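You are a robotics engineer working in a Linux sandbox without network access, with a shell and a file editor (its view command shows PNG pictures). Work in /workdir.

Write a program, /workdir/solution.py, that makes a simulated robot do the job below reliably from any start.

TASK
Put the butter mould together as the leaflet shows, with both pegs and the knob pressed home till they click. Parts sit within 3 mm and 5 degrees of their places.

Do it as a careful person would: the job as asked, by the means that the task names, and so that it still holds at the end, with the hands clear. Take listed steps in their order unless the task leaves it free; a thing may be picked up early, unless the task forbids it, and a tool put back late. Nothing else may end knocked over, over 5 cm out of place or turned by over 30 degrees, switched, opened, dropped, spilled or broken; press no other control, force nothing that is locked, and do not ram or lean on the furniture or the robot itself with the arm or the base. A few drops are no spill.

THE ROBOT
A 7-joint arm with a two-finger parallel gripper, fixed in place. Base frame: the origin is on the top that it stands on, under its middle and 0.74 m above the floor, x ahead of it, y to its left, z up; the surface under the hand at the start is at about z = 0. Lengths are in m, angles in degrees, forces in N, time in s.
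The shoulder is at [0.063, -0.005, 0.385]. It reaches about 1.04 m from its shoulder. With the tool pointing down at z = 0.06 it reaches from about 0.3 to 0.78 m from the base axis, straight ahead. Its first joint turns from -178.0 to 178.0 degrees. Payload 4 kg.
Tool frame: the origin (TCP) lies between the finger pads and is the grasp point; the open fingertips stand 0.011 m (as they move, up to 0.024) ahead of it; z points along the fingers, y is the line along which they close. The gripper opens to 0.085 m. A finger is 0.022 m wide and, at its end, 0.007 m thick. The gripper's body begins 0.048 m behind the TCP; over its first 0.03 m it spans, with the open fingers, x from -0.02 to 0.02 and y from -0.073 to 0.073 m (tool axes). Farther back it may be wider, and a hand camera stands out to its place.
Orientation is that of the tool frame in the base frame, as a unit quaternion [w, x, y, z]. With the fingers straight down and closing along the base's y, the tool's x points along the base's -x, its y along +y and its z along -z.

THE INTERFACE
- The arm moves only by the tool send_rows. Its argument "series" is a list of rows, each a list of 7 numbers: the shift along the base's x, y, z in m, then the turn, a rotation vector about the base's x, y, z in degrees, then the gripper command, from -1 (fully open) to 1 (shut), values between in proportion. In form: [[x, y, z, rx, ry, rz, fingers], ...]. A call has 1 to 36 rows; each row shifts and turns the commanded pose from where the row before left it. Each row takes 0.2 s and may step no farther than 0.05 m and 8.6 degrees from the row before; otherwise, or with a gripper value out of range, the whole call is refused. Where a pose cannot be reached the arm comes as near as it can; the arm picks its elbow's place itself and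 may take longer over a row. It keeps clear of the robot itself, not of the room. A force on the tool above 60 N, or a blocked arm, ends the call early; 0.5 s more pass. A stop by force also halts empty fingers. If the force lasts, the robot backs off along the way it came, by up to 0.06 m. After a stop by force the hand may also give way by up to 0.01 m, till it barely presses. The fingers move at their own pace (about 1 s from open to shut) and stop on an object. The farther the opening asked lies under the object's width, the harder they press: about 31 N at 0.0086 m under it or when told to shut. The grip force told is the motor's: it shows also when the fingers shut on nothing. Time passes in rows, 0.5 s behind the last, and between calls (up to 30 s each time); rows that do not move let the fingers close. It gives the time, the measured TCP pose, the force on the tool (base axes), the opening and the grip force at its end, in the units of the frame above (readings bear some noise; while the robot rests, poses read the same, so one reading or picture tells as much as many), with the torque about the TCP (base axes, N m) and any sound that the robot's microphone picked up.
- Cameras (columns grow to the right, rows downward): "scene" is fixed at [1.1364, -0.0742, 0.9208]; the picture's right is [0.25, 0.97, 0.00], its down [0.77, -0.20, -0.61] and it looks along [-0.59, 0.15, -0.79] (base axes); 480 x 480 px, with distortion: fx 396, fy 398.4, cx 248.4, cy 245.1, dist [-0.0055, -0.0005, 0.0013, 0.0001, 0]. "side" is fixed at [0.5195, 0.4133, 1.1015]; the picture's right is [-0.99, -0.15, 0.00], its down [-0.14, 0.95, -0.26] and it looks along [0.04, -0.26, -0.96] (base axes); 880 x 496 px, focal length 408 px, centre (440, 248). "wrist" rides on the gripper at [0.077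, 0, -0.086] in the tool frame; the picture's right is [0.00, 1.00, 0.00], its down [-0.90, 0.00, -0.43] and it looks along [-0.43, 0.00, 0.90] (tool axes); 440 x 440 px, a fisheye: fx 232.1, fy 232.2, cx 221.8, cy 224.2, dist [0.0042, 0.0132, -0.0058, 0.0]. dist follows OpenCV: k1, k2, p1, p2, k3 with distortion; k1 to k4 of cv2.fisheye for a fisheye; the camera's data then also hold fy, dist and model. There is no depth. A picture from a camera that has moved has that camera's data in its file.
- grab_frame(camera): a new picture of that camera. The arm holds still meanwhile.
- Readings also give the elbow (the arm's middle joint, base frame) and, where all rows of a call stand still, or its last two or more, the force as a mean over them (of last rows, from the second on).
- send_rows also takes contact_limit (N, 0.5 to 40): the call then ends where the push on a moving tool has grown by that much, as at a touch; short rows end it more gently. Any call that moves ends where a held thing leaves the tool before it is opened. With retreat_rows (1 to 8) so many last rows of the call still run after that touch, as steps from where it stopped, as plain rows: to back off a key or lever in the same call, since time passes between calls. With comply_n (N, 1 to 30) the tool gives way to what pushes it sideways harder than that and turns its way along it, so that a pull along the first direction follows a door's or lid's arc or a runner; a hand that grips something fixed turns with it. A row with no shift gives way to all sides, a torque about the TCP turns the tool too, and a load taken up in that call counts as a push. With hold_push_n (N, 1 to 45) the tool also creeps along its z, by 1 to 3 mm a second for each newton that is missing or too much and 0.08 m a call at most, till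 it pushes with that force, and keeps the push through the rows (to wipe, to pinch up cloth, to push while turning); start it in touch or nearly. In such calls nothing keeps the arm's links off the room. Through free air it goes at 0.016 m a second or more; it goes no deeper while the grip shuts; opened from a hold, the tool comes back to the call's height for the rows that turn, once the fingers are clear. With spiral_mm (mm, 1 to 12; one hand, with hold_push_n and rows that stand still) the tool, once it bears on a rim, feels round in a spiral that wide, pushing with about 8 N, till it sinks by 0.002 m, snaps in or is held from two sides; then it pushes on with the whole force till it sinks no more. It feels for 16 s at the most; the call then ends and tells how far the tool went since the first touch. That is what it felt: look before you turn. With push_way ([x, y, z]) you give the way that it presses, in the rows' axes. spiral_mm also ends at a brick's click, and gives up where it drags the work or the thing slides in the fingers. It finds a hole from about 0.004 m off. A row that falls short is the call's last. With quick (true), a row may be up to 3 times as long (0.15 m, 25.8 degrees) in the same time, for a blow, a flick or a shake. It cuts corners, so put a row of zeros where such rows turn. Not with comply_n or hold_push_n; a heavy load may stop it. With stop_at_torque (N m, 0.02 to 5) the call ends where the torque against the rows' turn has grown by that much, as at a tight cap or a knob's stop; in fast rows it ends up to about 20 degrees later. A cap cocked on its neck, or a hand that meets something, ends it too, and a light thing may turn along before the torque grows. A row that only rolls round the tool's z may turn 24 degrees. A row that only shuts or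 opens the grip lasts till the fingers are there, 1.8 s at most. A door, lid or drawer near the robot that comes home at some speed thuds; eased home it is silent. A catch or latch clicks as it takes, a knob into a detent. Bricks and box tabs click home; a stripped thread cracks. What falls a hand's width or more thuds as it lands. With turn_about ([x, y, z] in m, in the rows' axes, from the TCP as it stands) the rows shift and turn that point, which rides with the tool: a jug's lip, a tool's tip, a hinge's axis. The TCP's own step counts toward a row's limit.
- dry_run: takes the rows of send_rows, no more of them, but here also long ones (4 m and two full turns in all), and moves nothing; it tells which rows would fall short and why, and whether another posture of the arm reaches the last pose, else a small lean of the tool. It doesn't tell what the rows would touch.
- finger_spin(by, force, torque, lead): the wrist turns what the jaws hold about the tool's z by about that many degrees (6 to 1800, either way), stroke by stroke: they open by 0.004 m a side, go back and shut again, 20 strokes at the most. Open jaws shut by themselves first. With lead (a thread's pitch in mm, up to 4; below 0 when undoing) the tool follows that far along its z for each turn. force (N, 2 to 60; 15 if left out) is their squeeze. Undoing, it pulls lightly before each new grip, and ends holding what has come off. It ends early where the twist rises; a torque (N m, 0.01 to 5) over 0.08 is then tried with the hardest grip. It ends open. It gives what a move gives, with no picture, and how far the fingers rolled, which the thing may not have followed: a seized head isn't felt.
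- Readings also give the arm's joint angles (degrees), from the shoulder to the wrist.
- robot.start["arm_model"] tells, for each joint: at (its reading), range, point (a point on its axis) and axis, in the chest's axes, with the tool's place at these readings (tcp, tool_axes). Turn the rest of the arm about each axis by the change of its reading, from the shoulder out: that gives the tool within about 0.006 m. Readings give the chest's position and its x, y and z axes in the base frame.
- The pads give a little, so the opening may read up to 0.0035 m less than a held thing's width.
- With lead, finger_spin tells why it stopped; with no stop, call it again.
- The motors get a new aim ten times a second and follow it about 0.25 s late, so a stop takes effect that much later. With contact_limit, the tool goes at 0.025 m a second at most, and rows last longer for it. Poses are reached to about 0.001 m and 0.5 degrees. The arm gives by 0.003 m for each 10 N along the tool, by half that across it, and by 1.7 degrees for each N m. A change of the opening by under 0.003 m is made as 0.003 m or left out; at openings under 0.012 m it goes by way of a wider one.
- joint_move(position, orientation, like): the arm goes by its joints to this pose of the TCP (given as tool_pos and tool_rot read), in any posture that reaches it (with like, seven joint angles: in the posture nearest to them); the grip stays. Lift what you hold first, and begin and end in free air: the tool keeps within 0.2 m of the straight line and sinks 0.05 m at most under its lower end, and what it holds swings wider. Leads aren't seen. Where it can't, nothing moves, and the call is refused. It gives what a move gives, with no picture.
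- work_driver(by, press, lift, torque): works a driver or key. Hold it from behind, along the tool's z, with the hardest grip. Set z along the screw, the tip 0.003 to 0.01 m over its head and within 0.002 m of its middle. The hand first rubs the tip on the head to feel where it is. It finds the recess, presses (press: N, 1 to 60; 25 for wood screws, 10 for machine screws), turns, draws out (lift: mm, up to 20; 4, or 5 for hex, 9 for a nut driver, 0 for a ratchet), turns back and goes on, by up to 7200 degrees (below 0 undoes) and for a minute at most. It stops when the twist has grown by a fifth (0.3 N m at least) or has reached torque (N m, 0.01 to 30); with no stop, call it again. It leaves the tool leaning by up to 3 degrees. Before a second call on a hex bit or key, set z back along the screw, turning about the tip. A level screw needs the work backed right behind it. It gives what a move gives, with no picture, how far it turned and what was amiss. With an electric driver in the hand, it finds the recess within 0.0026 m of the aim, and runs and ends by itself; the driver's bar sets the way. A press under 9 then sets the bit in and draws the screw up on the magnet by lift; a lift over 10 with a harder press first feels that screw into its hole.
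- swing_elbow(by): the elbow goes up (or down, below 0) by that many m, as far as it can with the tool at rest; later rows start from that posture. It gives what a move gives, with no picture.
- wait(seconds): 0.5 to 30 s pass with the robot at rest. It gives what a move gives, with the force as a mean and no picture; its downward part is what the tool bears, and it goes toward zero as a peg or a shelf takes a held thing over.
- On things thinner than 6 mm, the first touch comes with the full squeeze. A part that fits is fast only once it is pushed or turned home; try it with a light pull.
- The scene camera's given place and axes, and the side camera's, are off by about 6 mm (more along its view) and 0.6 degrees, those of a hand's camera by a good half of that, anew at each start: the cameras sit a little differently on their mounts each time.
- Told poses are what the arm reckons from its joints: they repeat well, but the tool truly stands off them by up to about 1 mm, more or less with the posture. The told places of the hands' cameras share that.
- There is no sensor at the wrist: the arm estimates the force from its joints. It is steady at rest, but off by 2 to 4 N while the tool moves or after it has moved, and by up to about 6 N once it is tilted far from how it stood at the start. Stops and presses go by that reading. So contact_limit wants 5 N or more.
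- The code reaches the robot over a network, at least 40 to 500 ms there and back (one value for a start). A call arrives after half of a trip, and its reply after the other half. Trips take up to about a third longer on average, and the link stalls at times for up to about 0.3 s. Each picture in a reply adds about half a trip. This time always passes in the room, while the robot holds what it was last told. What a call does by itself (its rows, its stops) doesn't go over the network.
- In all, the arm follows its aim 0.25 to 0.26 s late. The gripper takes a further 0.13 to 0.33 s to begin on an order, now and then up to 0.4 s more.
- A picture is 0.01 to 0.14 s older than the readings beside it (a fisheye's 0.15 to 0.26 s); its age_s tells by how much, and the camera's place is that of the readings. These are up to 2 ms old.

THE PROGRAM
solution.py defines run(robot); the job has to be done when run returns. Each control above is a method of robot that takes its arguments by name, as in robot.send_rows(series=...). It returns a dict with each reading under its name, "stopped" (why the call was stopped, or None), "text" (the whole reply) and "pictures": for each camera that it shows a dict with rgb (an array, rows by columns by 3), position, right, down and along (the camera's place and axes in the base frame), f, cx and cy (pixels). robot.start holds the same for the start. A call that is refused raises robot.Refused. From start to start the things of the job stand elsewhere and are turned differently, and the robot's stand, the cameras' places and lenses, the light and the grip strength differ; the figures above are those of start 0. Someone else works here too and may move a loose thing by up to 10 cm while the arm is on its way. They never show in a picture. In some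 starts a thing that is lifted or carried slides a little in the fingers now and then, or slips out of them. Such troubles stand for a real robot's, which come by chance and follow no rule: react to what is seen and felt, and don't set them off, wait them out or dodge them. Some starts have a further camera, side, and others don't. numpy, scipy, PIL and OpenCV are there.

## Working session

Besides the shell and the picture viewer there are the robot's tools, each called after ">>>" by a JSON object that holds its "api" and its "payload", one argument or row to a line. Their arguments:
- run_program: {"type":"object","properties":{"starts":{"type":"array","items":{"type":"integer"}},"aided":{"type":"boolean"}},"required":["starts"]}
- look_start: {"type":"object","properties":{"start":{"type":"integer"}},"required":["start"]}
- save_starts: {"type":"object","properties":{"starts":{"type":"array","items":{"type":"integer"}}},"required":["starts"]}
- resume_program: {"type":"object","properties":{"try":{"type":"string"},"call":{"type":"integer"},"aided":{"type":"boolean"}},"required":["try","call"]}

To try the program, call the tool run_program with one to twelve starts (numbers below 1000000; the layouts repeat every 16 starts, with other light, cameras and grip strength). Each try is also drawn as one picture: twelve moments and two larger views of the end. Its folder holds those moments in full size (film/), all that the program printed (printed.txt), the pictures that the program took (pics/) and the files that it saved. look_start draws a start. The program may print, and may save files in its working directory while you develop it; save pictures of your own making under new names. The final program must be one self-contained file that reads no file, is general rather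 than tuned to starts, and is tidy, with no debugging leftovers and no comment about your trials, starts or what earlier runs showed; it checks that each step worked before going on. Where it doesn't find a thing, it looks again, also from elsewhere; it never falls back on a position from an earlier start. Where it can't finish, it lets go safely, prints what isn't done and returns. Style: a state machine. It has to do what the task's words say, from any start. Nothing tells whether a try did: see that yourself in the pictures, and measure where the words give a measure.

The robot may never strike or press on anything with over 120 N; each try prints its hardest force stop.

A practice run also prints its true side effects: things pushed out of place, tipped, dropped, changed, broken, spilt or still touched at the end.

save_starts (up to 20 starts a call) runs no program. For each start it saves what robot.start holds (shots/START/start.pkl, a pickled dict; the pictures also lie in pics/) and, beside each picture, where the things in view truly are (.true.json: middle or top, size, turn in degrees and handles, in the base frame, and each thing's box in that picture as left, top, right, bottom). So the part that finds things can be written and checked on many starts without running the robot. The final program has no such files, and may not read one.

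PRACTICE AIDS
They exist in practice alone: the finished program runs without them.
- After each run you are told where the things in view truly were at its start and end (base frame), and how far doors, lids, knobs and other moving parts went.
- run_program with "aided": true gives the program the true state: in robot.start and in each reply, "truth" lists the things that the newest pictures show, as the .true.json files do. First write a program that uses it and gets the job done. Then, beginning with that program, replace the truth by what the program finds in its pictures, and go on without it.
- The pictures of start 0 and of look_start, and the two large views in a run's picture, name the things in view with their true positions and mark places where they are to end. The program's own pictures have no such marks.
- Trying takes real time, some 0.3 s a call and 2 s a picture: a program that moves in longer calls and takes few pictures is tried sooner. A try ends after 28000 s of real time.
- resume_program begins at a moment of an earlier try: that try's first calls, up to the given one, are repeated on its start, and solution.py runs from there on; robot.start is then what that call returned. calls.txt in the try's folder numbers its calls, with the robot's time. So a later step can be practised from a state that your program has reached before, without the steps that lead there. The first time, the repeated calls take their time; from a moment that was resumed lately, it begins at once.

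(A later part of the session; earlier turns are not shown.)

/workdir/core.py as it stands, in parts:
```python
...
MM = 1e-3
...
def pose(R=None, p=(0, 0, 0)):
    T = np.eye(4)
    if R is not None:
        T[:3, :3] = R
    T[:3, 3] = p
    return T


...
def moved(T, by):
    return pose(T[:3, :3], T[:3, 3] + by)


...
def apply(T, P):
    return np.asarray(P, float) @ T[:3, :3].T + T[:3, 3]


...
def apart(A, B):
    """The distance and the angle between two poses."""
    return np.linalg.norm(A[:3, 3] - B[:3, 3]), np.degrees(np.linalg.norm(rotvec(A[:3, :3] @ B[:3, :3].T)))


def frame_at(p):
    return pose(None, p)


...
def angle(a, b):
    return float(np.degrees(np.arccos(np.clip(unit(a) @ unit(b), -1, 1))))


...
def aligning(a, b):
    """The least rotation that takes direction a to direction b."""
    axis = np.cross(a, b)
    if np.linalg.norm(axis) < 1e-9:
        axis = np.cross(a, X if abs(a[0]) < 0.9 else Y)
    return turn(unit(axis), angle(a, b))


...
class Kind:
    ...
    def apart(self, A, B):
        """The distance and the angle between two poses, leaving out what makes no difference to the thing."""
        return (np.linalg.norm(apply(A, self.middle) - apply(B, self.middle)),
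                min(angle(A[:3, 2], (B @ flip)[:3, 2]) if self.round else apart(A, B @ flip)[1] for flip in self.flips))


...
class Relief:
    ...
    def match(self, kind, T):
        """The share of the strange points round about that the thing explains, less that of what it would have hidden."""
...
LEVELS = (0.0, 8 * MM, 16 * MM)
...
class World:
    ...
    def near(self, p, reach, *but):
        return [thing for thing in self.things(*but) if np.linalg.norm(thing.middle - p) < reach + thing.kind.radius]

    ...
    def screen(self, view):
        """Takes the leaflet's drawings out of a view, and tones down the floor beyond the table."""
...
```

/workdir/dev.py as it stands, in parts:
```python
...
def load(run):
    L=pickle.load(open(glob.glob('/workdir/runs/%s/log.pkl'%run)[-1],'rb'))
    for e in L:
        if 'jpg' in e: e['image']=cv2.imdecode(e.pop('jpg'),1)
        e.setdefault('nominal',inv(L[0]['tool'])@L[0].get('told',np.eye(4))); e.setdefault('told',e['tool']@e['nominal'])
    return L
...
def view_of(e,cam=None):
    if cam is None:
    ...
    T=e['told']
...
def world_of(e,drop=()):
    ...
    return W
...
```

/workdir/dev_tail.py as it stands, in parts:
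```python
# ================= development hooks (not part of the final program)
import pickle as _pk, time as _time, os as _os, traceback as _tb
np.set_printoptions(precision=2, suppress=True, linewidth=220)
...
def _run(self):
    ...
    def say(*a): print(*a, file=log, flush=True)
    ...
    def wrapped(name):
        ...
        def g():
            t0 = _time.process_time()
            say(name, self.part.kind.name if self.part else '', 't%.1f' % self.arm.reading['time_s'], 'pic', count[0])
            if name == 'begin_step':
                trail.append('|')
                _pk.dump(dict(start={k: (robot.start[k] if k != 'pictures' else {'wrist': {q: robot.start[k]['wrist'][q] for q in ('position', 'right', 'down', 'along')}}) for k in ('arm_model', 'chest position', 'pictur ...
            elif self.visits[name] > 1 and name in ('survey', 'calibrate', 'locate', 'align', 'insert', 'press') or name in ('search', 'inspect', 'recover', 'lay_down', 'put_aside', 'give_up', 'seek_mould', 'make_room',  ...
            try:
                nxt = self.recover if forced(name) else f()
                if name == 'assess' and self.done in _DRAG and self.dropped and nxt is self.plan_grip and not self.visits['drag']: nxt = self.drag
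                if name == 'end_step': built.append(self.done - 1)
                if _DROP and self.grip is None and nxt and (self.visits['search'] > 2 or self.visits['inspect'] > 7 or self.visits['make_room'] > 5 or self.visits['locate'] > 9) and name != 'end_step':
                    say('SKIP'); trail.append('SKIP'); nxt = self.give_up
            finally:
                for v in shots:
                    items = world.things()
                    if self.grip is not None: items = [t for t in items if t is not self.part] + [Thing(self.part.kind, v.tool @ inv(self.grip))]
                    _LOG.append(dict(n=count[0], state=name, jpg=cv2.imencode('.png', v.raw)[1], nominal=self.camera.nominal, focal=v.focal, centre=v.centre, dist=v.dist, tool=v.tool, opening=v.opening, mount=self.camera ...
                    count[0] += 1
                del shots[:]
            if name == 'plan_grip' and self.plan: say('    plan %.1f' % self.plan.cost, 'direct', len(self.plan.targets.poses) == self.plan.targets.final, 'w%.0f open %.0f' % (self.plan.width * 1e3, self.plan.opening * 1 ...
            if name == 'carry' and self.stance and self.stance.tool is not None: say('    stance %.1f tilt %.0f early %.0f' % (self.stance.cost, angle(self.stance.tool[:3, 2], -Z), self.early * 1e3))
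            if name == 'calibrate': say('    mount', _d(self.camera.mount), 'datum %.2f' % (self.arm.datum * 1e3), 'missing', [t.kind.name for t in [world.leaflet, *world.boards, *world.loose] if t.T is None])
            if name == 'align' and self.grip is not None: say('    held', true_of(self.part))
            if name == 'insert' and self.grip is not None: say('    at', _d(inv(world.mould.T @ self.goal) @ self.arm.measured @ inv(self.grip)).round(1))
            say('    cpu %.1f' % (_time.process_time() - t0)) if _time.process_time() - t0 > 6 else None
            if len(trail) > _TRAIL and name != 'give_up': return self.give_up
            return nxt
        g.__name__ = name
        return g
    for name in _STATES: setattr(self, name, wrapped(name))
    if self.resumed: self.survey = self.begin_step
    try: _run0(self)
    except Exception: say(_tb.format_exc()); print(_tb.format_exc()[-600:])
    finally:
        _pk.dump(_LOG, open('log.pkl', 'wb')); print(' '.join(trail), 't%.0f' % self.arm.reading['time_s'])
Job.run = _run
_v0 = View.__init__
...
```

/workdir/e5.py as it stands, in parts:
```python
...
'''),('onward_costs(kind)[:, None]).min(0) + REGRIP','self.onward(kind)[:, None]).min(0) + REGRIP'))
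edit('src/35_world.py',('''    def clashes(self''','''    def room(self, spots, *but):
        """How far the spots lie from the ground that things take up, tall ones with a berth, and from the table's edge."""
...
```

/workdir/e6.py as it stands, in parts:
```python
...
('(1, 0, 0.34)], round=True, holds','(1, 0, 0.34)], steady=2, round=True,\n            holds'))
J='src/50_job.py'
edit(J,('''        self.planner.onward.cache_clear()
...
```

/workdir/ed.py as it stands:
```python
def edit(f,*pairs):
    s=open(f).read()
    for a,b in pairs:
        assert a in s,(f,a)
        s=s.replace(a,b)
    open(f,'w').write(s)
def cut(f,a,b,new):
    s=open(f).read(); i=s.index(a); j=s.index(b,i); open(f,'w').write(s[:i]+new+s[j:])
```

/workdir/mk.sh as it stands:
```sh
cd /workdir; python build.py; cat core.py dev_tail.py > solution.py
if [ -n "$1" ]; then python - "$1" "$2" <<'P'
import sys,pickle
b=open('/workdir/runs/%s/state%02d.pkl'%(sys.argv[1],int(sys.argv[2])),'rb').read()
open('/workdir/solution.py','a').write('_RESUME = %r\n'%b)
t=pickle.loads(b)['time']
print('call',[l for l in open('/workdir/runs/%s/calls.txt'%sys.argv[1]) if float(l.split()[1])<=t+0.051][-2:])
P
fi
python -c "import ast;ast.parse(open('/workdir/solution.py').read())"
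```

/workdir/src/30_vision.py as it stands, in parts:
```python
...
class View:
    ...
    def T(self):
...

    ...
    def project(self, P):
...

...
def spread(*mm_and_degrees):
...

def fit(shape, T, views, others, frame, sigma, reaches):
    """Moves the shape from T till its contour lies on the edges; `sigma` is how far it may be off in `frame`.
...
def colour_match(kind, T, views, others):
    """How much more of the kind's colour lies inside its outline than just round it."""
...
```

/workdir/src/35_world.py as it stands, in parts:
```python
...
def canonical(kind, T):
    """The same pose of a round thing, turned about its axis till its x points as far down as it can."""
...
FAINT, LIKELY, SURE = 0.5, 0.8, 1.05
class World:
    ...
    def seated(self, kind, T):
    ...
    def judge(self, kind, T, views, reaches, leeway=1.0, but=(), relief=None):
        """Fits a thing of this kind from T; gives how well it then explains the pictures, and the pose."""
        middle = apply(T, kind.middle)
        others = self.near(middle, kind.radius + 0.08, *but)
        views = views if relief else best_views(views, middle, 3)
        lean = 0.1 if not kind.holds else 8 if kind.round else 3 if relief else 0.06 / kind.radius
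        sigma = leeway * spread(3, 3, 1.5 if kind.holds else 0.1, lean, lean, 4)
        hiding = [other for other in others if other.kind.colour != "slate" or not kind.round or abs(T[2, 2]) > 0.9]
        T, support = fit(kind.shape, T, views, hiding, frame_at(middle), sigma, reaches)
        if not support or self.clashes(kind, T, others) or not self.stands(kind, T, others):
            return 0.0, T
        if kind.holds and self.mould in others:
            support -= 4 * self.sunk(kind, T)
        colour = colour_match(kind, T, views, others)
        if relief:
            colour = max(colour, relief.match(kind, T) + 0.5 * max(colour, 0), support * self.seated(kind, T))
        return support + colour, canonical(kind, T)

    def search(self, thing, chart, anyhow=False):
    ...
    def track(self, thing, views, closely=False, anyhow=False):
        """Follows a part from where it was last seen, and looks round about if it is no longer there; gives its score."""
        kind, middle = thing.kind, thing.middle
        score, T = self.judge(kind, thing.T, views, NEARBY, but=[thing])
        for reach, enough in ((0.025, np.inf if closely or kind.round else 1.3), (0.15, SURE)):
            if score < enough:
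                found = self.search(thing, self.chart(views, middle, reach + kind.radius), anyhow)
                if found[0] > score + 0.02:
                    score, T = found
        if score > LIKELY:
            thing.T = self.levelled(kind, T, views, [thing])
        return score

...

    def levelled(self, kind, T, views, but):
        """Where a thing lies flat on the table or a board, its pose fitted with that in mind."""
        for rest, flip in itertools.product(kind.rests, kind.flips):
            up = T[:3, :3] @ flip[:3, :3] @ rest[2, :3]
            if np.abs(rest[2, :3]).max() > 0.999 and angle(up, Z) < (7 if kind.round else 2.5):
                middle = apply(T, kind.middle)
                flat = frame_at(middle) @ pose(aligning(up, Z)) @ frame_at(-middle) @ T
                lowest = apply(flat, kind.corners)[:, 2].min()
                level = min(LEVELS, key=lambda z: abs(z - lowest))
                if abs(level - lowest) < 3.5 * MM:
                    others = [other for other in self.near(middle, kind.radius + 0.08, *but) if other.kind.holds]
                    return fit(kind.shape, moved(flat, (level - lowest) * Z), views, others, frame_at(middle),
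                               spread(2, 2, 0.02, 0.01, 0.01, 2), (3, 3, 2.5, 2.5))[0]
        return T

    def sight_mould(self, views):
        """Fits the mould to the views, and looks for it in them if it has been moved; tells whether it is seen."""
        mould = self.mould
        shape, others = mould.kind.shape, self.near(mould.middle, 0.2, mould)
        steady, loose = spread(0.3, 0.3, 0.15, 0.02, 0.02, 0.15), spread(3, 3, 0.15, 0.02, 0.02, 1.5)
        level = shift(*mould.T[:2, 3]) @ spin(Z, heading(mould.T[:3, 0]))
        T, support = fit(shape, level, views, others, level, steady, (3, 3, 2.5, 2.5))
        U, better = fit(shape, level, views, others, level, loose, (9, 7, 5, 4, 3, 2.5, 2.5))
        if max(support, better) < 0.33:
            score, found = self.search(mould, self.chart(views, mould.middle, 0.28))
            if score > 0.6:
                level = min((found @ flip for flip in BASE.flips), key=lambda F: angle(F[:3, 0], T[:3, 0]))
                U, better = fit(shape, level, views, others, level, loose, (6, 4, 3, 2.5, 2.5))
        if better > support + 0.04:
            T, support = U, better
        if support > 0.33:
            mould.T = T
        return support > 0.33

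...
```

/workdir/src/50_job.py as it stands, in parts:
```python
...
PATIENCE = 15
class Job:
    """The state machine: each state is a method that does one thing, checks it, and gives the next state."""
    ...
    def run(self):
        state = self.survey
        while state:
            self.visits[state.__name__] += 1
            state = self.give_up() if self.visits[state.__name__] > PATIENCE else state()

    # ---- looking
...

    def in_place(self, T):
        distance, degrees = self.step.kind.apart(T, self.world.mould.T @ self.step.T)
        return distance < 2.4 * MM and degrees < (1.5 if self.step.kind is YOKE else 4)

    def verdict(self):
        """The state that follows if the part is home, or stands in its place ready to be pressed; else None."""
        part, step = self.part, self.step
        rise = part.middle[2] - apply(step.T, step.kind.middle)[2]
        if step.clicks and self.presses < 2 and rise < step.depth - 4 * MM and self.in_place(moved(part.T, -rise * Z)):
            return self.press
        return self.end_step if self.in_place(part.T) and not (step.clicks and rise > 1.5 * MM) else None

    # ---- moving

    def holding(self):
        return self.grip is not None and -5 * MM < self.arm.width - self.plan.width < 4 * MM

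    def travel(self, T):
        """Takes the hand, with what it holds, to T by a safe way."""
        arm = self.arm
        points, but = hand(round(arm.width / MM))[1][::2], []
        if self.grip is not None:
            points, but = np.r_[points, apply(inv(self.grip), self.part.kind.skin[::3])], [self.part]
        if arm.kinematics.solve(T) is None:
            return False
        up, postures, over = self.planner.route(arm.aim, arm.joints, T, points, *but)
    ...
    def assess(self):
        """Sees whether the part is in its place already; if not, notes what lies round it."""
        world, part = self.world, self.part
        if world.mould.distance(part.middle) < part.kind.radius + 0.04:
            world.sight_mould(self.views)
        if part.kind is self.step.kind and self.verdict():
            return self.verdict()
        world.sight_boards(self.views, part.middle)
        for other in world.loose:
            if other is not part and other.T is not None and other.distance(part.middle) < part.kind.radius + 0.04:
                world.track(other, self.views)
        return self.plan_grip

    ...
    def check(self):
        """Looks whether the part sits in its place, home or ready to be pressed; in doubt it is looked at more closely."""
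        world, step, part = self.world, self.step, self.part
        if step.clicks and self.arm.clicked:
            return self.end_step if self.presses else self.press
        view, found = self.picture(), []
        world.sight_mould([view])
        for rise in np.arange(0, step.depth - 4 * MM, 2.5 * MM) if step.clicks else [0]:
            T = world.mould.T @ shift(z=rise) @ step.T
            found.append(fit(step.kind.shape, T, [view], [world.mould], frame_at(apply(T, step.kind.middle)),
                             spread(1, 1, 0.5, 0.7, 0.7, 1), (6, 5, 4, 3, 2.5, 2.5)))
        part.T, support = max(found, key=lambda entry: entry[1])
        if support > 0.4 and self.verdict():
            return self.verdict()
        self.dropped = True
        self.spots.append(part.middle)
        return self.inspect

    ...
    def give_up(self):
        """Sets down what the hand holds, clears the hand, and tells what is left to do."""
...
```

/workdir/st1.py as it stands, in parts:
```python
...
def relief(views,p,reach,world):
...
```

```bash
cd /workdir; cat > k1.py <<'E'
from dev import *
import sys
TRUE={'collar': 'stop collar', 'peg': 'yoke peg', 'knob': 'plunger knob','plunger':'plunger'}
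out=[]
for f in sorted(glob.glob('runs/02[0-3]*/log.pkl'))+sorted(glob.glob('runs/01[6-9]*/log.pkl')):
    run=f.split('/')[1]
    L=pickle.load(open(f,'rb'))
    for a,b in zip(L,L[1:]):
        if a['state']==b['state']=='locate' and a['part']==b['part'] and a['part'] in TRUE and b['truth'] and (not out or out[-1][1][1] is not a):
            out.append((run,(a,b)))
pickle.dump(out,open('v/locates.pkl','wb')); print(len(out))
E
python k1.py; cat > k2.py <<'E'
from dev import *
import sys
TRUE={'collar': 'stop collar', 'peg': 'yoke peg', 'knob': 'plunger knob','plunger':'plunger'}
def scenes(name):
    for run,g in pickle.load(open('v/locates.pkl','rb')):
        if g[0]['part']!=name or 'jpg' not in g[0]: continue
        for e in g: e['image']=cv2.imdecode(e.pop('jpg'),1); e['told']=e['tool']@e['nominal']
        e=g[1]; W=world_of(e); cam=view_of(e).camera; V=[W.screen(view_of(x,cam)) for x in g]
        tr=[t for t in e['truth'] if t['name']==TRUE[name]]; ps=[p for p in W.loose if p.kind.name==name]
        if not tr or not ps: continue
        p=min(ps,key=lambda p:np.linalg.norm(V[0].project(p.middle)-(220,190))); t=min(tr,key=lambda t:np.linalg.norm(t['centre']-p.middle))
        if np.linalg.norm(t['centre']-p.middle)<.006: yield run,e['n'],W,V,p,t
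if __name__=='__main__':
  for run,n,W,V,p,t in scenes(sys.argv[1]):
    kind=p.kind; T=p.T; middle=p.middle; res=[]
    others=[o for o in W.near(middle,kind.radius+.08,p) if o.kind.holds]
    up=min((T[:3,:3]@flip[:3,:3]@rest[2,:3] for rest in kind.rests for flip in kind.flips if np.abs(rest[2,:3]).max()>.999),key=lambda u:angle(u,Z))
    flat=frame_at(middle)@pose(aligning(up,Z))@frame_at(-middle)@T; lowest=apply(flat,kind.corners)[:,2].min(); level=min(LEVELS,key=lambda z:abs(z-lowest))
    F,sf=fit(kind.shape,moved(flat,(level-lowest)*Z),V,others,frame_at(middle),spread(2,2,.02,.01,.01,2),(3,3,2.5,2.5))
    G,sg=fit(kind.shape,T,V,others,frame_at(middle),spread(2,2,1.5,6,6,4),(3,3,2.5,2.5))
    H,sh=fit(kind.shape,F,V,others,frame_at(middle),spread(2,2,1.5,6,6,4),(3,3,2.5,2.5))
    print(run,n,'true',t['tilt'],'z%.0f'%(t['centre'][2]*1e3),'est %.1f'%angle(T[:3,2],Z),'| flat %.2f dz %.1f'%(sf,(level-lowest)*1e3),'free %.2f %.1f'%(sg,angle(G[:3,2],Z)),'fromflat %.2f %.1f'%(sh,angle(H[:3,2],Z)))
E
python k2.py knob > v/k_a.txt & python k2.py collar > v/k_b.txt; wait; cat v/k_a.txt; echo; awk '$4!=0 || ($7>2 && $7<178)' v/k_b.txt; wc -l v/k_b.txt
```

```text
158
021_start39 263 true 0 z23 est 0.0 | flat 0.60 dz 0.0 free 0.66 2.4 fromflat 0.65 2.5
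021_start41 154 true 0 z15 est 0.0 | flat 0.72 dz 0.0 free 0.74 2.6 fromflat 0.74 2.6
021_start42 171 true 0 z23 est 7.1 | flat 0.68 dz 0.1 free 0.74 6.4 fromflat 0.74 3.5
022_start45 121 true 0 z15 est 0.0 | flat 0.59 dz -0.0 free 0.62 3.3 fromflat 0.62 3.3
022_start46 114 true 0 z15 est 0.0 | flat 0.53 dz 0.0 free 0.57 3.7 fromflat 0.58 3.7
022_start48 111 true 0 z23 est 0.0 | flat 0.59 dz 0.0 free 0.64 5.1 fromflat 0.63 5.0
022_start50 117 true 0 z15 est 7.1 | flat 0.74 dz -0.3 free 0.78 7.9 fromflat 0.77 2.8
022_start51 125 true 0 z15 est 0.0 | flat 0.61 dz 0.0 free 0.65 6.0 fromflat 0.65 6.0
023_start52 121 true 0 z15 est 0.0 | flat 0.60 dz 0.0 free 0.60 3.3 fromflat 0.61 3.4
023_start54 149 true 0 z15 est 0.0 | flat 0.63 dz 0.0 free 0.64 2.0 fromflat 0.64 2.2
023_start54 152 true 0 z15 est 0.0 | flat 0.60 dz 0.0 free 0.62 3.2 fromflat 0.63 3.3
023_start54 154 true 0 z15 est 0.0 | flat 0.68 dz 0.0 free 0.69 2.0 fromflat 0.69 1.8
023_start55 147 true 0 z23 est 7.9 | flat 0.54 dz -0.5 free 0.64 8.4 fromflat 0.63 6.2
023_start56 110 true 0 z23 est 8.8 | flat 0.67 dz -0.9 free 0.70 10.8 fromflat 0.68 2.2
023_start57 109 true 0 z15 est 0.0 | flat 0.66 dz 0.0 free 0.71 2.1 fromflat 0.71 1.8
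023_start58 127 true 0 z23 est 0.0 | flat 0.58 dz 0.0 free 0.69 0.6 fromflat 0.69 0.7
023_start59 104 true 0 z23 est 0.0 | flat 0.59 dz 0.0 free 0.65 5.3 fromflat 0.65 5.5
023_start60 114 true 0 z15 est 0.0 | flat 0.60 dz 0.0 free 0.64 1.5 fromflat 0.64 1.5
017_start32 131 true 0 z23 est 0.0 | flat 0.63 dz 0.0 free 0.65 4.5 fromflat 0.65 4.5

021_start41 136 true 30 z13 est 28.7 | flat 0.30 dz 1.1 free 0.65 28.7 fromflat 0.37 2.0
022_start46 105 true 16 z10 est 14.4 | flat 0.21 dz 3.5 free 0.65 15.8 fromflat 0.33 7.8
022_start48 102 true 21 z11 est 19.1 | flat 0.24 dz 2.6 free 0.68 20.3 fromflat 0.37 4.8
023_start54 140 true 16 z10 est 14.8 | flat 0.31 dz 3.3 free 0.69 14.5 fromflat 0.59 10.7
023_start57 100 true 31 z13 est 29.3 | flat 0.31 dz 1.0 free 0.68 29.4 fromflat 0.36 2.7
017_start32 122 true 21 z11 est 15.8 | flat 0.29 dz 3.1 free 0.64 17.2 fromflat 0.49 9.3
17 v/k_b.txt
```

```bash
cd /workdir; python - <<'E'
from ed import *
cut('src/35_world.py','''    def levelled(self, kind, T, views, but):''','''    def sight_mould(self, views):''','''    def levelled(self, kind, T, views, but):
        """Where a thing lies flat on the table or a board, its pose fitted with that in mind."""
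        middle = apply(T, kind.middle)
        up = min((T[:3, :3] @ flip[:3, :3] @ rest[2, :3] for rest, flip in itertools.product(kind.rests, kind.flips)
                  if np.abs(rest[2, :3]).max() > 0.999), key=lambda up: angle(up, Z))
        flat = frame_at(middle) @ pose(aligning(up, Z)) @ frame_at(-middle) @ T
        lowest, lean = apply(flat, kind.corners)[:, 2].min(), angle(up, Z)
        level = min(LEVELS, key=lambda z: abs(z - lowest))
        if lean > (14 if kind.round else 2.5) or abs(level - lowest) > 3.5 * MM:
            return T
        others = [other for other in self.near(middle, kind.radius + 0.08, *but) if other.kind.holds]
        flat, support = fit(kind.shape, moved(flat, (level - lowest) * Z), views, others, frame_at(middle),
                            spread(2, 2, 0.02, 0.01, 0.01, 2), (3, 3, 2.5, 2.5))
        return flat if lean < 7 or support > 0.45 else T

''')
edit('src/35_world.py',('''        if score > LIKELY:
            thing.T = self.levelled(kind, T, views, [thing])
''','''        if score > (LIKELY if kind.apart(T, thing.T)[0] < 0.1 else SURE):
            thing.T = self.levelled(kind, T, views, [thing])
'''),('''        colour = colour_match(kind, T, views, others)
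        if relief:
            colour = max(colour, relief.match(kind, T) + 0.5 * max(colour, 0), support * self.seated(kind, T))
        return support + colour, canonical(kind, T)
''','''        body = colour_match(kind, T, views, others)
        if relief:
            body = max(body, relief.match(kind, T) + 0.5 * max(body, 0), support * self.seated(kind, T))
        return support + body, canonical(kind, T)
'''))
edit('src/50_job.py',('''            state = self.give_up() if self.visits[state.__name__] > PATIENCE else state()
''','''            if self.visits[state.__name__] > PATIENCE:
                state = self.give_up
            try:
                state = state()
            except Exception as fault:
                print(f"Fault in {state.__name__}: {fault!r}")
                state = None if state == self.give_up else self.give_up
'''),('''        if part.kind is self.step.kind and self.verdict():
            return self.verdict()
''','''        verdict = part.kind is self.step.kind and self.verdict()
        if verdict:
            return verdict
'''),('''        if support > 0.4 and self.verdict():
            return self.verdict()
''','''        verdict = support > 0.4 and self.verdict()
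        if verdict:
            return verdict
'''),('''    def in_place(self, T):''','''    # ---- judging

    def holding(self):
        return self.grip is not None and -5 * MM < self.arm.width - self.plan.width < 4 * MM

    def in_place(self, T):'''),('''    # ---- moving

    def holding(self):
        return self.grip is not None and -5 * MM < self.arm.width - self.plan.width < 4 * MM

''','''    # ---- moving

'''))
edit('dev_tail.py',('''            finally:
                for v in shots:''','''            except Exception: say(_tb.format_exc()); trail.append('EXC'); raise
            finally:
                for v in shots:'''),("""'t%.0f' % self.arm.reading['time_s'])
Job.run""","""'t%.0f' % self.arm.reading['time_s'], 'MB', _rs.getrusage(0).ru_maxrss // 1024)
Job.run"""),("import pickle as _pk,","import resource as _rs, pickle as _pk,"))
E
sh mk.sh; cat src/45_plan.py
```

```text
# ---------------------------------------------------------------- choosing grips and ways

TILT_LIMIT = 66
BACK = 0.07
MARGINS = ((5 * MM, 0.0), (3.3 * MM, 0.7), (2.2 * MM, 2.0))
REGRIP = 12.0
CAMERA_CORNERS = np.array([(122, -24, -65), (122, 24, -65), (75, 0, -62)]) * MM

Plan = collections.namedtuple("Plan", "cost grip width tool opening targets")
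Stance = collections.namedtuple("Stance", "cost tool opening target")
NOWHERE = Stance(np.inf, None, None, None)


def crowding(gap):
    """The cost of passing a thing at this distance."""
    return np.where(gap > 0.9 * MM, (3 * MM / np.clip(gap, 0.9 * MM, 6 * MM)) ** 2 - 0.25, np.inf)


def leaning(tools):
    tilt = np.degrees(np.arccos(np.clip(-tools[..., 2, 2], -1, 1)))
    return np.where(tilt < TILT_LIMIT, (tilt / 25) ** 2, np.inf)


def tip_corners(openings):
    """The corners of both fingertips (tool frame) for each of the openings."""
    corners = [(np.full_like(openings, x), side * (openings / 2 + y), fingertip(openings))
               for x in (-11 * MM, 0, 11 * MM) for y in (0, 7 * MM) for side in (-1, 1)]
    return np.moveaxis(np.array(corners), -1, 0)


@functools.lru_cache(maxsize=None)
def grips(kind):
    """Every way to hold a kind of thing: the tool's poses in its frame, the widths between the pads, the costs."""
    found = []
    offsets = (0, 3, -3, 6, -6) if kind.round else (0,)
    for axis, width, point, awkward in kind.holds:
        _, skin, berth = hand(round(width) + 2)
        skin = np.r_[skin[(berth > 0) & (berth < 8 * MM)], skin[berth == 10 * MM][::3]]
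        for side, degrees, offset in itertools.product((1, -1), np.arange(0, 360, 7.5), offsets):
            z = turn(axis, degrees) @ np.roll(axis, 1)
            R = np.c_[np.cross(side * axis, z), side * axis, z]
            for bite, shallow in ((2, 4.0), (4, 2.0), (7, 0.7), (11, 0.2), (16, 0.0)):
                G = pose(R, np.array(point) * MM + R @ (offset * MM, 0, bite * MM - fingertip(width * MM)))
                inside = apply(inv(G), kind.skin)
                depth = fingertip(width * MM) - inside[np.abs(inside[:, 0]) < 11 * MM, 2].min()
                if depth > 38 * MM or kind.shape.distance(apply(G, skin)).min() < 1.5 * MM:
                    break
                found.append((G, width * MM, awkward + shallow + (offset / 6) ** 2 + max(0, depth / MM - 26) / 6))
    return tuple(map(np.array, zip(*found)))


class Targets:
    """Poses at which a part may be let go, each with what it costs from there on; the first `final` are its place."""

    def __init__(self, planner, part, poses, costs, final):
        self.planner, self.part, self.poses, self.costs, self.final = planner, part, poses, costs, final
        self.mould, self.rows, self.stances = planner.world.mould.T, {}, {}

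    def least(self, chosen):
        """For each of these grips, a cost that letting go can't go under."""
        G, widths, _ = grips(self.part.kind)
        new = [g for g in chosen if g not in self.rows]
        for k in range(0, len(new), 200):
            some = new[k:k + 200]
            self.rows.update(zip(some, self.planner.bounds(self.part, self.poses, self.costs, G[some], widths[some])))
        return np.array([self.rows[g].min(initial=np.inf) for g in chosen])

    def best(self, g):
        if g not in self.stances:
            G, widths, _ = grips(self.part.kind)
            self.stances[g] = self.planner.best_stance(self.part, self.poses @ G[g], self.rows[g], self.costs, widths[g])
        return self.stances[g]


class Planner:
    """Chooses grips, places and ways that keep the hand clear of things and within the arm's reach."""

    def __init__(self, world, kinematics):
        self.world, self.kinematics = world, kinematics

    def clearance(self, tools, opening, *but):
        _, skin, berth = hand(round(opening / MM))
        return (self.world.gaps(np.array([apply(T, skin) for T in tools]), *but) - berth).min()

    def stance(self, tool, width, part):
        """What it costs to work at this pose, coming or going open along the fingers and shut straight up."""
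        back = [tool @ shift(z=-d) for d in (0, 0.012, 0.03, BACK)]
        up = [moved(tool, d * Z) for d in (0, 0.012, 0.03, 0.06, 0.12)]
        cost = self.kinematics.strain(tool) + 0.5 * max(self.kinematics.strain(T) for T in (back[-1], up[-1]))
        if np.isinf(cost):
            return NOWHERE
        shut, best = self.clearance(up[:-1], width, part), NOWHERE
        for margin, tight in MARGINS:
            if tight + crowding(shut) < best.cost:
                opening = width + 2 * margin
                room = tight + float(crowding(min(shut, self.clearance(back, opening, part))))
                best = min(best, Stance(room, tool, opening, None), key=lambda stance: stance.cost)
        return best._replace(cost=best.cost + cost + float(leaning(tool)))

    def bounds(self, part, poses, extra, G, widths):
        """For each grip on the part at each of its poses, a cost that it can't go under."""
        tools = poses[None] @ G[:, None]
        least = leaning(tools) + extra
        g, s = np.nonzero(np.isfinite(least))
        for k in range(0, len(g), 4000):
            i, j = g[k:k + 4000], s[k:k + 4000]
            tips = [tip_corners(widths[i] + more) for more in (0, 2 * MARGINS[-1][0])]
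            tips = np.concatenate(tips + [np.tile(CAMERA_CORNERS, (len(i), 1, 1))], axis=1)
            P = tips @ tools[i, j, :3, :3].transpose(0, 2, 1) + tools[i, j, None, :3, 3]
            least[i, j] += crowding(self.world.gaps(P, part, reach=6 * MM).min(1))
        return least

    def best_stance(self, part, tools, least, extra, width, limit=np.inf):
        best = NOWHERE
        for k in np.argsort(least):
            if not least[k] < min(limit, best.cost - 0.1):
                break
            stance = self.stance(tools[k], width, part)
            if stance.cost + extra[k] < best.cost:
                best = stance._replace(cost=stance.cost + extra[k], target=k)
        return best

    def fetch(self, part, T, targets, shunned=(), limit=np.inf, slack=0.2):
        """The best grip for taking the part from pose T to one of the targets."""
        G, widths, own = grips(part.kind)
        own = own + sum(4.0 * (np.abs(G - grip).max((1, 2)) < 0.14) for grip in shunned)
        poses = T @ part.kind.symmetries
        picks = self.bounds(part, poses, 0.0, G, widths)
        least = own + picks.min(1)
        usable = np.flatnonzero(least < limit)
        least[usable] += targets.least(usable)
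        best = None
        for g in usable[np.argsort(least[usable])][:800]:
            if not least[g] < limit:
                break
            rest = own[g] + targets.best(g).cost
            if rest < limit:
                pick = self.best_stance(part, poses @ G[g], picks[g], np.zeros(len(poses)), widths[g], limit - rest)
                if rest + pick.cost < limit:
                    best = Plan(rest + pick.cost, G[g], widths[g], pick.tool, pick.opening, targets)
                    limit = best.cost - slack
        return best

    def free_spots(self, part):
        """A few spots of the table that have room for the part and for the hand."""
        spots = np.array(list(itertools.product(np.arange(0.0, 0.7, 0.02), np.arange(-0.35, 0.6, 0.02))))
        radius = np.linalg.norm(spots - self.kinematics.shoulder[:2], axis=1)
        merit = np.minimum(self.world.room(spots, part), 0.11) - 0.4 * np.abs(radius - 0.47)
        return thinned(spots[np.argsort(-merit)], 0.1)[:3]

    def resting_poses(self, part):
        """Ways to lay the part on the free spots."""
        kind, poses = part.kind, []
        for spot in self.free_spots(part):
            for rest, yaw in itertools.product(kind.rests[:kind.steady], range(0, 360, 30)):
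                T = shift(*spot) @ spin(Z, yaw) @ rest
                if (self.world.room(apply(T, kind.corners)[:, :2], part).min() > 0.012
                        and all(np.any(np.array(kind.apart(T, other)) > (MM, 1)) for other in poses)):
                    poses.append(T)
        return poses

    def aside(self, part):
        """Targets for having the part out of the way, or for taking it up anew, upright if it can be."""
        poses = self.resting_poses(part)
        costs = np.repeat([angle(T[:3, 2], Z) / 10 for T in poses], len(part.kind.symmetries))
        return Targets(self, part, np.array([T @ part.kind.symmetries for T in poses]).reshape(-1, 4, 4), costs, 0)

    def ways(self, part, step):
        """Ever more targets for the part: its place, then poses on the table that are one, two or more regrips from that."""
        kind = part.kind
        goal, early = [self.world.mould.T @ shift(z=z) @ step.T for z in step.early], list(step.early / (7 * MM))

        def targets(poses, costs):
            return Targets(self, part, np.concatenate([T @ kind.symmetries for T in goal + poses]),
                           np.repeat(early + costs, len(kind.symmetries)), len(goal) * len(kind.symmetries))

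        if kind is step.kind:
            last = targets([], [])
            yield last
            poses = self.resting_poses(part)
            costs = np.full(len(poses), np.inf)
            for regrips in (1, 2, 3):
                for k in np.flatnonzero(np.isinf(costs)):
                    plan = self.fetch(part, poses[k], last, limit=26 * regrips, slack=2.0)
                    costs[k] = plan.cost + REGRIP if plan else np.inf
                good = np.flatnonzero(np.isfinite(costs))
                last = targets([poses[k] for k in good], list(costs[good]))
                yield last
        yield self.aside(part)

    def choose_grip(self, part, step, shunned=()):
        """The best grip on the part: one that takes it to its place, or else to the table for a better one."""
        best = None
        for regrips, targets in enumerate(self.ways(part, step)):
            if targets.final or not best:
                best = self.fetch(part, part.T, targets, shunned, best.cost if best else np.inf) or best
            if best and best.cost < 24 * (regrips + 1):
                break
        return best

    def put(self, part, grip, width, targets):
        """The best stance for letting go of the held part at one of the targets, turning it no more than need be."""
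        costs = targets.costs + [apart(T, part.T)[1] / 500 for T in targets.poses]
        least = self.bounds(part, targets.poses, costs, grip[None], np.array([width]))[0]
        return self.best_stance(part, targets.poses @ grip, least, costs, width)

    def put_down(self, part, grip, width):
        """The best stance for laying the held part on the table, or else for setting it down just as it is held."""
        stance = self.put(part, grip, width, self.aside(part))
        if stance.tool is not None:
            return stance
        poses = []
        for spot, yaw in itertools.product(self.free_spots(part), range(0, 360, 30)):
            T = tool_pose(np.r_[spot, 0], yaw) @ inv(grip)
            poses.append(moved(T, max(-apply(T, part.kind.corners)[:, 2].min(), fingertip(width) + 2 * MM) * Z))
        return self.put(part, grip, width, Targets(self, part, np.array(poses), np.zeros(len(poses)), 0))

    def choose_drag(self, part):
        """Where to set the shut fingertips on a part, and the way along which to draw it toward open ground; or None."""
        world, skin, ways = self.world, apply(part.T, part.kind.skin), []
        touching = min(world.gaps(skin, part).min(), 0) - 1.5 * MM
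        for direction in ring(1, 0, 24):
            for way in np.outer(np.arange(0.01, 0.1, 0.01), direction):
                if world.gaps(skin + way, part).min() < touching:
                    break
                reach = np.linalg.norm((part.middle + way - self.kinematics.shoulder)[:2])
                room = np.clip(world.room((skin + way)[::4, :2], part), -0.08, 0.03).mean()
                if np.linalg.norm(way) > 0.025 and world.inland(part.middle + way) > 0.04:
                    ways.append((room - 0.15 * abs(reach - 0.47), way))
        top = skin[~part.kind.shape.hides(part.kind.skin, apply(inv(part.T), part.middle + Z), 0.3 * MM)]
        spots = thinned(top[np.argsort(np.linalg.norm((top - part.middle)[:, :2], axis=1))], 0.012)[:6]
        for _, way in sorted(ways, key=lambda entry: -entry[0])[:40:2]:
            best = NOWHERE
            for (k, spot), yaw, pitch in itertools.product(enumerate(spots), range(0, 360, 45), (0, 25, -25)):
                tool = tool_pose(spot, yaw, pitch) @ shift(z=-fingertip(0))
                tools = [moved(tool, by) for by in (0.05 * Z, 0.02 * Z, 0 * Z, way / 3, way / 1.5, way)]
                cost = k + abs(pitch) / 12 + max(map(self.kinematics.strain, tools))
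                if cost < best.cost:
                    cost += crowding(self.clearance(tools, 0, part))
                    best = Stance(cost, tool, 0, None) if cost < best.cost else best
            if best.tool is not None:
                return best.tool, way
        return None

    def route(self, A, joints, B, points, *but):
        """The lowest safe way from A to B for these points of the tool frame: up, across and down.

        Gives the poses over A and B and the postures that lead from one to the other; none for a short, straight way.
        """
        K = self.kinematics
        distance, degrees = apart(A, B)
        upright = K.solve(A)
        drift = np.zeros(7) if upright is None else joints - upright
        straight = distance < 0.16 and degrees < 25 and np.abs(drift[:4]).max() < 25
        for height in np.arange(max(A[2, 3], B[2, 3]), 0.5, 0.02):
            up, over = (moved(T, (height - T[2, 3]) * Z) for T in (A, B))
            if K.solve(over) is None:
                break
            first, last = joints if K.solve(up) is None else K.solve(up) + drift, K.solve(over)
            share = np.linspace(0, 1, 25)
            across = [between(up, over, t) if straight else K.forward(first + t * (last - first)) for t in share]
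            legs = 0 if straight else int(abs(last[0] - first[0]) / 65) + 1
            found = up, [first + (last - first) * (k + 1) / legs for k in range(legs)], over
            if self.world.gaps(np.array([apply(T, points) for T in across]), *but).min() > (0.015 if straight else 0.035):
                break
        return found
```

```bash
cd /workdir; cat src/10_geom.py; cat b2.py | head -30
```

```text
import collections
import copy
import functools
import itertools

import cv2
import numpy as np
from scipy import linalg, ndimage
from scipy.spatial import ConvexHull, cKDTree
from scipy.spatial.transform import Rotation

MM = 1e-3
X, Y, Z = np.eye(3)


# ---------------------------------------------------------------- poses (4 x 4 matrices)

def pose(R=None, p=(0, 0, 0)):
    T = np.eye(4)
    if R is not None:
        T[:3, :3] = R
    T[:3, 3] = p
    return T


def turn(axis, degrees):
    return cv2.Rodrigues(np.radians(degrees) * np.asarray(axis, float))[0]


def spin(axis, degrees):
    return pose(turn(axis, degrees))


def shift(x=0.0, y=0.0, z=0.0):
    return pose(None, (x, y, z))


def moved(T, by):
    return pose(T[:3, :3], T[:3, 3] + by)


def inv(T):
    return pose(T[:3, :3].T, -T[:3, :3].T @ T[:3, 3])


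def apply(T, P):
    return np.asarray(P, float) @ T[:3, :3].T + T[:3, 3]


def unit(v):
    v = np.asarray(v, float)
    return v / np.maximum(np.linalg.norm(v, axis=-1, keepdims=True), 1e-12)


def rotvec(R):
    return Rotation.from_matrix(R).as_rotvec()


def step_pose(d):
    return pose(Rotation.from_rotvec(d[3:]).as_matrix(), d[:3])


def pose_step(T):
    return np.r_[T[:3, 3], rotvec(T[:3, :3])]


def between(A, B, share):
    """The pose that lies this share of the way from A to B."""
    R = Rotation.from_rotvec(share * rotvec(B[:3, :3] @ A[:3, :3].T)).as_matrix()
    return pose(R @ A[:3, :3], A[:3, 3] + share * (B[:3, 3] - A[:3, 3]))


def apart(A, B):
    """The distance and the angle between two poses."""
    return np.linalg.norm(A[:3, 3] - B[:3, 3]), np.degrees(np.linalg.norm(rotvec(A[:3, :3] @ B[:3, :3].T)))


def frame_at(p):
    return pose(None, p)


def heading(v):
    return float(np.degrees(np.arctan2(v[1], v[0])))


def angle(a, b):
    return float(np.degrees(np.arccos(np.clip(unit(a) @ unit(b), -1, 1))))


def wrap(degrees, period=360.0):
    return (degrees + period / 2) % period - period / 2


def aligning(a, b):
    """The least rotation that takes direction a to direction b."""
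    axis = np.cross(a, b)
    if np.linalg.norm(axis) < 1e-9:
        axis = np.cross(a, X if abs(a[0]) < 0.9 else Y)
    return turn(unit(axis), angle(a, b))


# ---------------------------------------------------------------- shapes (given in mm, kept in m)

def thinned(points, gap):
    """The points, less those that lie within `gap` of an earlier one that is kept."""
    keep, tree = np.ones(len(points), bool), cKDTree(points)
    for i in range(len(points)):
        if keep[i]:
            keep[tree.query_ball_point(points[i], gap)] = False
            keep[i] = True
    return points[keep]


class Piece:
    """A convex solid."""

    def __init__(self, corners):
        self.corners = np.asarray(corners, float) * MM
        self.planes = np.unique(ConvexHull(self.corners).equations.round(7), axis=0)
        self.centre = (self.corners.min(0) + self.corners.max(0)) / 2
        self.radius = np.linalg.norm(self.corners - self.centre, axis=1).max()

    def distance(self, P):
        return (P @ self.planes[:, :3].T + self.planes[:, 3]).max(-1)

    def outline(self):
        return self.corners if self.radius < 0.05 else self.skin(self.radius / 4)

    def skin(self, spacing):
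        """Points about `spacing` apart all over the solid, its corners among them."""
        points = [self.corners]
        for a, b, c in self.corners[ConvexHull(self.corners).simplices]:
            n = int(max(np.linalg.norm([b - a, c - a, c - b], axis=1)) / spacing * 1.5) + 1
            i, j = np.triu_indices(n + 1)
            points.append(a + np.outer(i, b - a) / n + np.outer(n - j, c - a) / n)
        points = np.concatenate(points)
        rank = (np.abs(points @ self.planes[:, :3].T + self.planes[:, 3]) < 1e-6).sum(1)
        return thinned(points[np.argsort(-rank, kind="stable")], 0.75 * spacing)

    def hides(self, P, eye, slack):
        """Which of the points the solid hides from the eye."""
        hidden = np.zeros(len(P), bool)
        ray = eye - P
        t = np.clip(((self.centre - P) * ray).sum(1) / (ray * ray).sum(1), 0, 1)
        near = np.linalg.norm(P + t[:, None] * ray - self.centre, axis=1) < self.radius + abs(slack)
        if near.any():
            out = P[near] @ self.planes[:, :3].T + self.planes[:, 3] + slack
            rate = ray[near] @ self.planes[:, :3].T
            at = -out / np.where(np.abs(rate) < 1e-12, 1e-12, rate)
            enter = np.where(rate <= -1e-12, at, 0).max(1, initial=0)
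            leave = np.where(rate > -1e-12, at, 1).min(1, initial=1)
            hidden[near] = enter < leave
        return hidden


def ring(r, z, n, at=(0, 0)):
    a = np.arange(n) * 2 * np.pi / n
    return np.c_[at[0] + r * np.cos(a), at[1] + r * np.sin(a), np.full(n, float(z))]


class Shape:
    """A union of convex pieces, with the edges by which a camera can follow it; `inlay` has its thin bright lines."""

    def __init__(self, spacing=2.5):
        self.spacing = spacing
        self.pieces, self.smooth, self.inlay = [], [], None
        self.points, self.tangents = np.zeros((0, 3)), np.zeros((0, 3))

    def line(self, a, b):
        a, b = np.array(a, float), np.array(b, float)
        length = np.linalg.norm(b - a)
        if length > 3.5:
            t = np.linspace(1.7, length - 1.7, max(1, round((length - 3.4) / self.spacing) + 1)) / length
            self.points = np.r_[self.points, (a + t[:, None] * (b - a)) * MM]
            self.tangents = np.r_[self.tangents, np.tile(unit(b - a), (len(t), 1))]
        return self

    def loop(self, corners):
        for a, b in zip(corners, np.roll(corners, -1, axis=0)):
            self.line(a, b)
        return self

    def rectangle(self, x0, x1, y0, y1, z):
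        return self.loop([(x0, y0, z), (x1, y0, z), (x1, y1, z), (x0, y1, z)])

    def circle(self, r, z, at=(0, 0)):
        n = max(20, round(2 * np.pi * r / self.spacing))
        self.points = np.r_[self.points, ring(r, z, n, at) * MM]
        self.tangents = np.r_[self.tangents, np.cross(Z, ring(1, 0, n))]
        return self

    def solid(self, x0, x1, y0, y1, z0, z1):
        self.pieces.append(Piece(list(itertools.product((x0, x1), (y0, y1), (z0, z1)))))
        return self

    def box(self, x0, x1, y0, y1, z0, z1, foot=True):
        self.solid(x0, x1, y0, y1, z0, z1).rectangle(x0, x1, y0, y1, z1)
        if foot:
            self.rectangle(x0, x1, y0, y1, z0)
        for x, y in itertools.product((x0, x1), (y0, y1)):
            self.line((x, y, z0), (x, y, z1))
        return self

    def lathe(self, profile):
        """A convex turned piece round z; the profile lists (radius, height)."""
        self.pieces.append(Piece(np.concatenate([ring(r, z, 16) for r, z in profile])))
        self.smooth.append(np.concatenate([ring(r, z, 48) for r, z in profile]) * MM)
        return self

    def tube(self, inner, profile):
        """A turned piece with a bore, made of sectors."""
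        rings = np.array([ring(r, z, 16) for r, z in profile + [(inner, profile[0][1]), (inner, profile[-1][1])]])
        self.pieces += [Piece(np.r_[rings[:, k - 1], rings[:, k]]) for k in range(16)]
        self.smooth.append(np.concatenate([ring(r, z, 48) for r, z in profile]) * MM)
        return self.circle(inner, profile[0][1]).circle(inner, profile[-1][1])

    def add(self, other, T):
        for piece in other.pieces:
            self.pieces.append(Piece(apply(T, piece.corners) / MM))
        self.smooth += [apply(T, cloud) for cloud in other.smooth]
        self.points = np.r_[self.points, apply(T, other.points)]
        self.tangents = np.r_[self.tangents, other.tangents @ T[:3, :3].T]
        return self

    def hides(self, P, eye, slack):
        hidden = np.zeros(len(P), bool)
        for piece in self.pieces:
            hidden |= piece.hides(P, eye, slack)
        return hidden

    def distance(self, P):
        return np.min([piece.distance(P) for piece in self.pieces], axis=0)

    def skin(self, spacing):
        spacing = max(spacing, max(piece.radius for piece in self.pieces) / 16)
        points = np.concatenate([piece.skin(spacing) for piece in self.pieces])
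        return points[self.distance(points) > -0.1 * MM]

    def flesh(self, low, high):
        """Points spread evenly through the inside."""
        points = np.random.default_rng(0).uniform(low, high, (3000, 3))
        return points[self.distance(points) < 0][:300]

    def contour(self, eye):
        """Points and tangents of the edges and outlines that the eye sees (shape's own frame)."""
        P, T = [self.points], [self.tangents]
        for cloud in self.smooth:
            view = aligning(unit(cloud.mean(0) - eye), Z)
            q = (cloud - eye) @ view.T
            flat = q[:, :2] / q[:, 2:] * np.linalg.norm(cloud.mean(0) - eye)
            order = ConvexHull(flat).vertices
            order = np.r_[order, order[0]]
            run = np.r_[0, np.cumsum(np.linalg.norm(np.diff(flat[order], axis=0), axis=1))]
            s = np.arange(0, run[-1], 0.6 * self.spacing * MM)
            along = lambda u: np.stack([np.interp(u % run[-1], run, c) for c in cloud[order].T], 1)
            P.append(along(s))
            T.append(unit(along(s + 0.5 * MM) - along(s - 0.5 * MM)))
        P, T = np.concatenate(P), np.concatenate(T)
        seen = ~self.hides(P, eye, 0.15 * MM)
        return P[seen], T[seen]
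"""benchmark: best right and best wrong candidate per scene; second pass with the true thing known (phantoms)"""
from r2 import *
import core
sel=sys.argv[1].split(',') if len(sys.argv)>1 and sys.argv[1] not in '01' else None
half=int(sys.argv[1]) if sel is None and len(sys.argv)>1 else None
for n,(key,T,get) in enumerate(bench()):
    if sel and '%s:%d'%(key[0][-2:],key[1]) not in sel or half is not None and n%2!=half: continue
    W,part,V,e=get(); kind=part.kind; spot=e['spot'][:2]; t0=time.time()
    by=np.linalg.norm(spot-W.mould.middle[:2])<.12; spot=np.r_[spot,.055 if by else .02]
    if W.mould.distance(spot)<.08: W.sight_mould(V)
    W.sight_boards(V,spot); log=[]; j0=W.judge
    def judge(kind,U,views,reaches,**k):
        r=j0(kind,U,views,reaches,**k)
        if k.get('relief'): log.append(r)
        return r
    W.judge=judge; s,U=W.recognise(part,V,spot,[])
    ok=lambda U: kind.apart(U,T)[0]<3*MM and kind.apart(U,T)[1]<(12 if kind.round else 5)
    right=max([a for a,b in log if ok(b)],default=-1); wrong=max([(a,kind.apart(b,T)) for a,b in log if not ok(b)],default=(-1,(0,0)))
    print(key[0][-2:],'%3d %-12s right %.2f wrong %.2f (%3.0f mm %3.0f deg) off %3.0f  %.0fs'%(key[1],kind.name,right,wrong[0],wrong[1][0]*1e3,wrong[1][1],1e3*np.linalg.norm(apply(T,kind.middle)[:2]-spot[:2]),time.time()-t0),'SEATED' if W.seated(kind,T) else '','' if right>max(wrong[0],.8) else '<<<',flush=True)
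```

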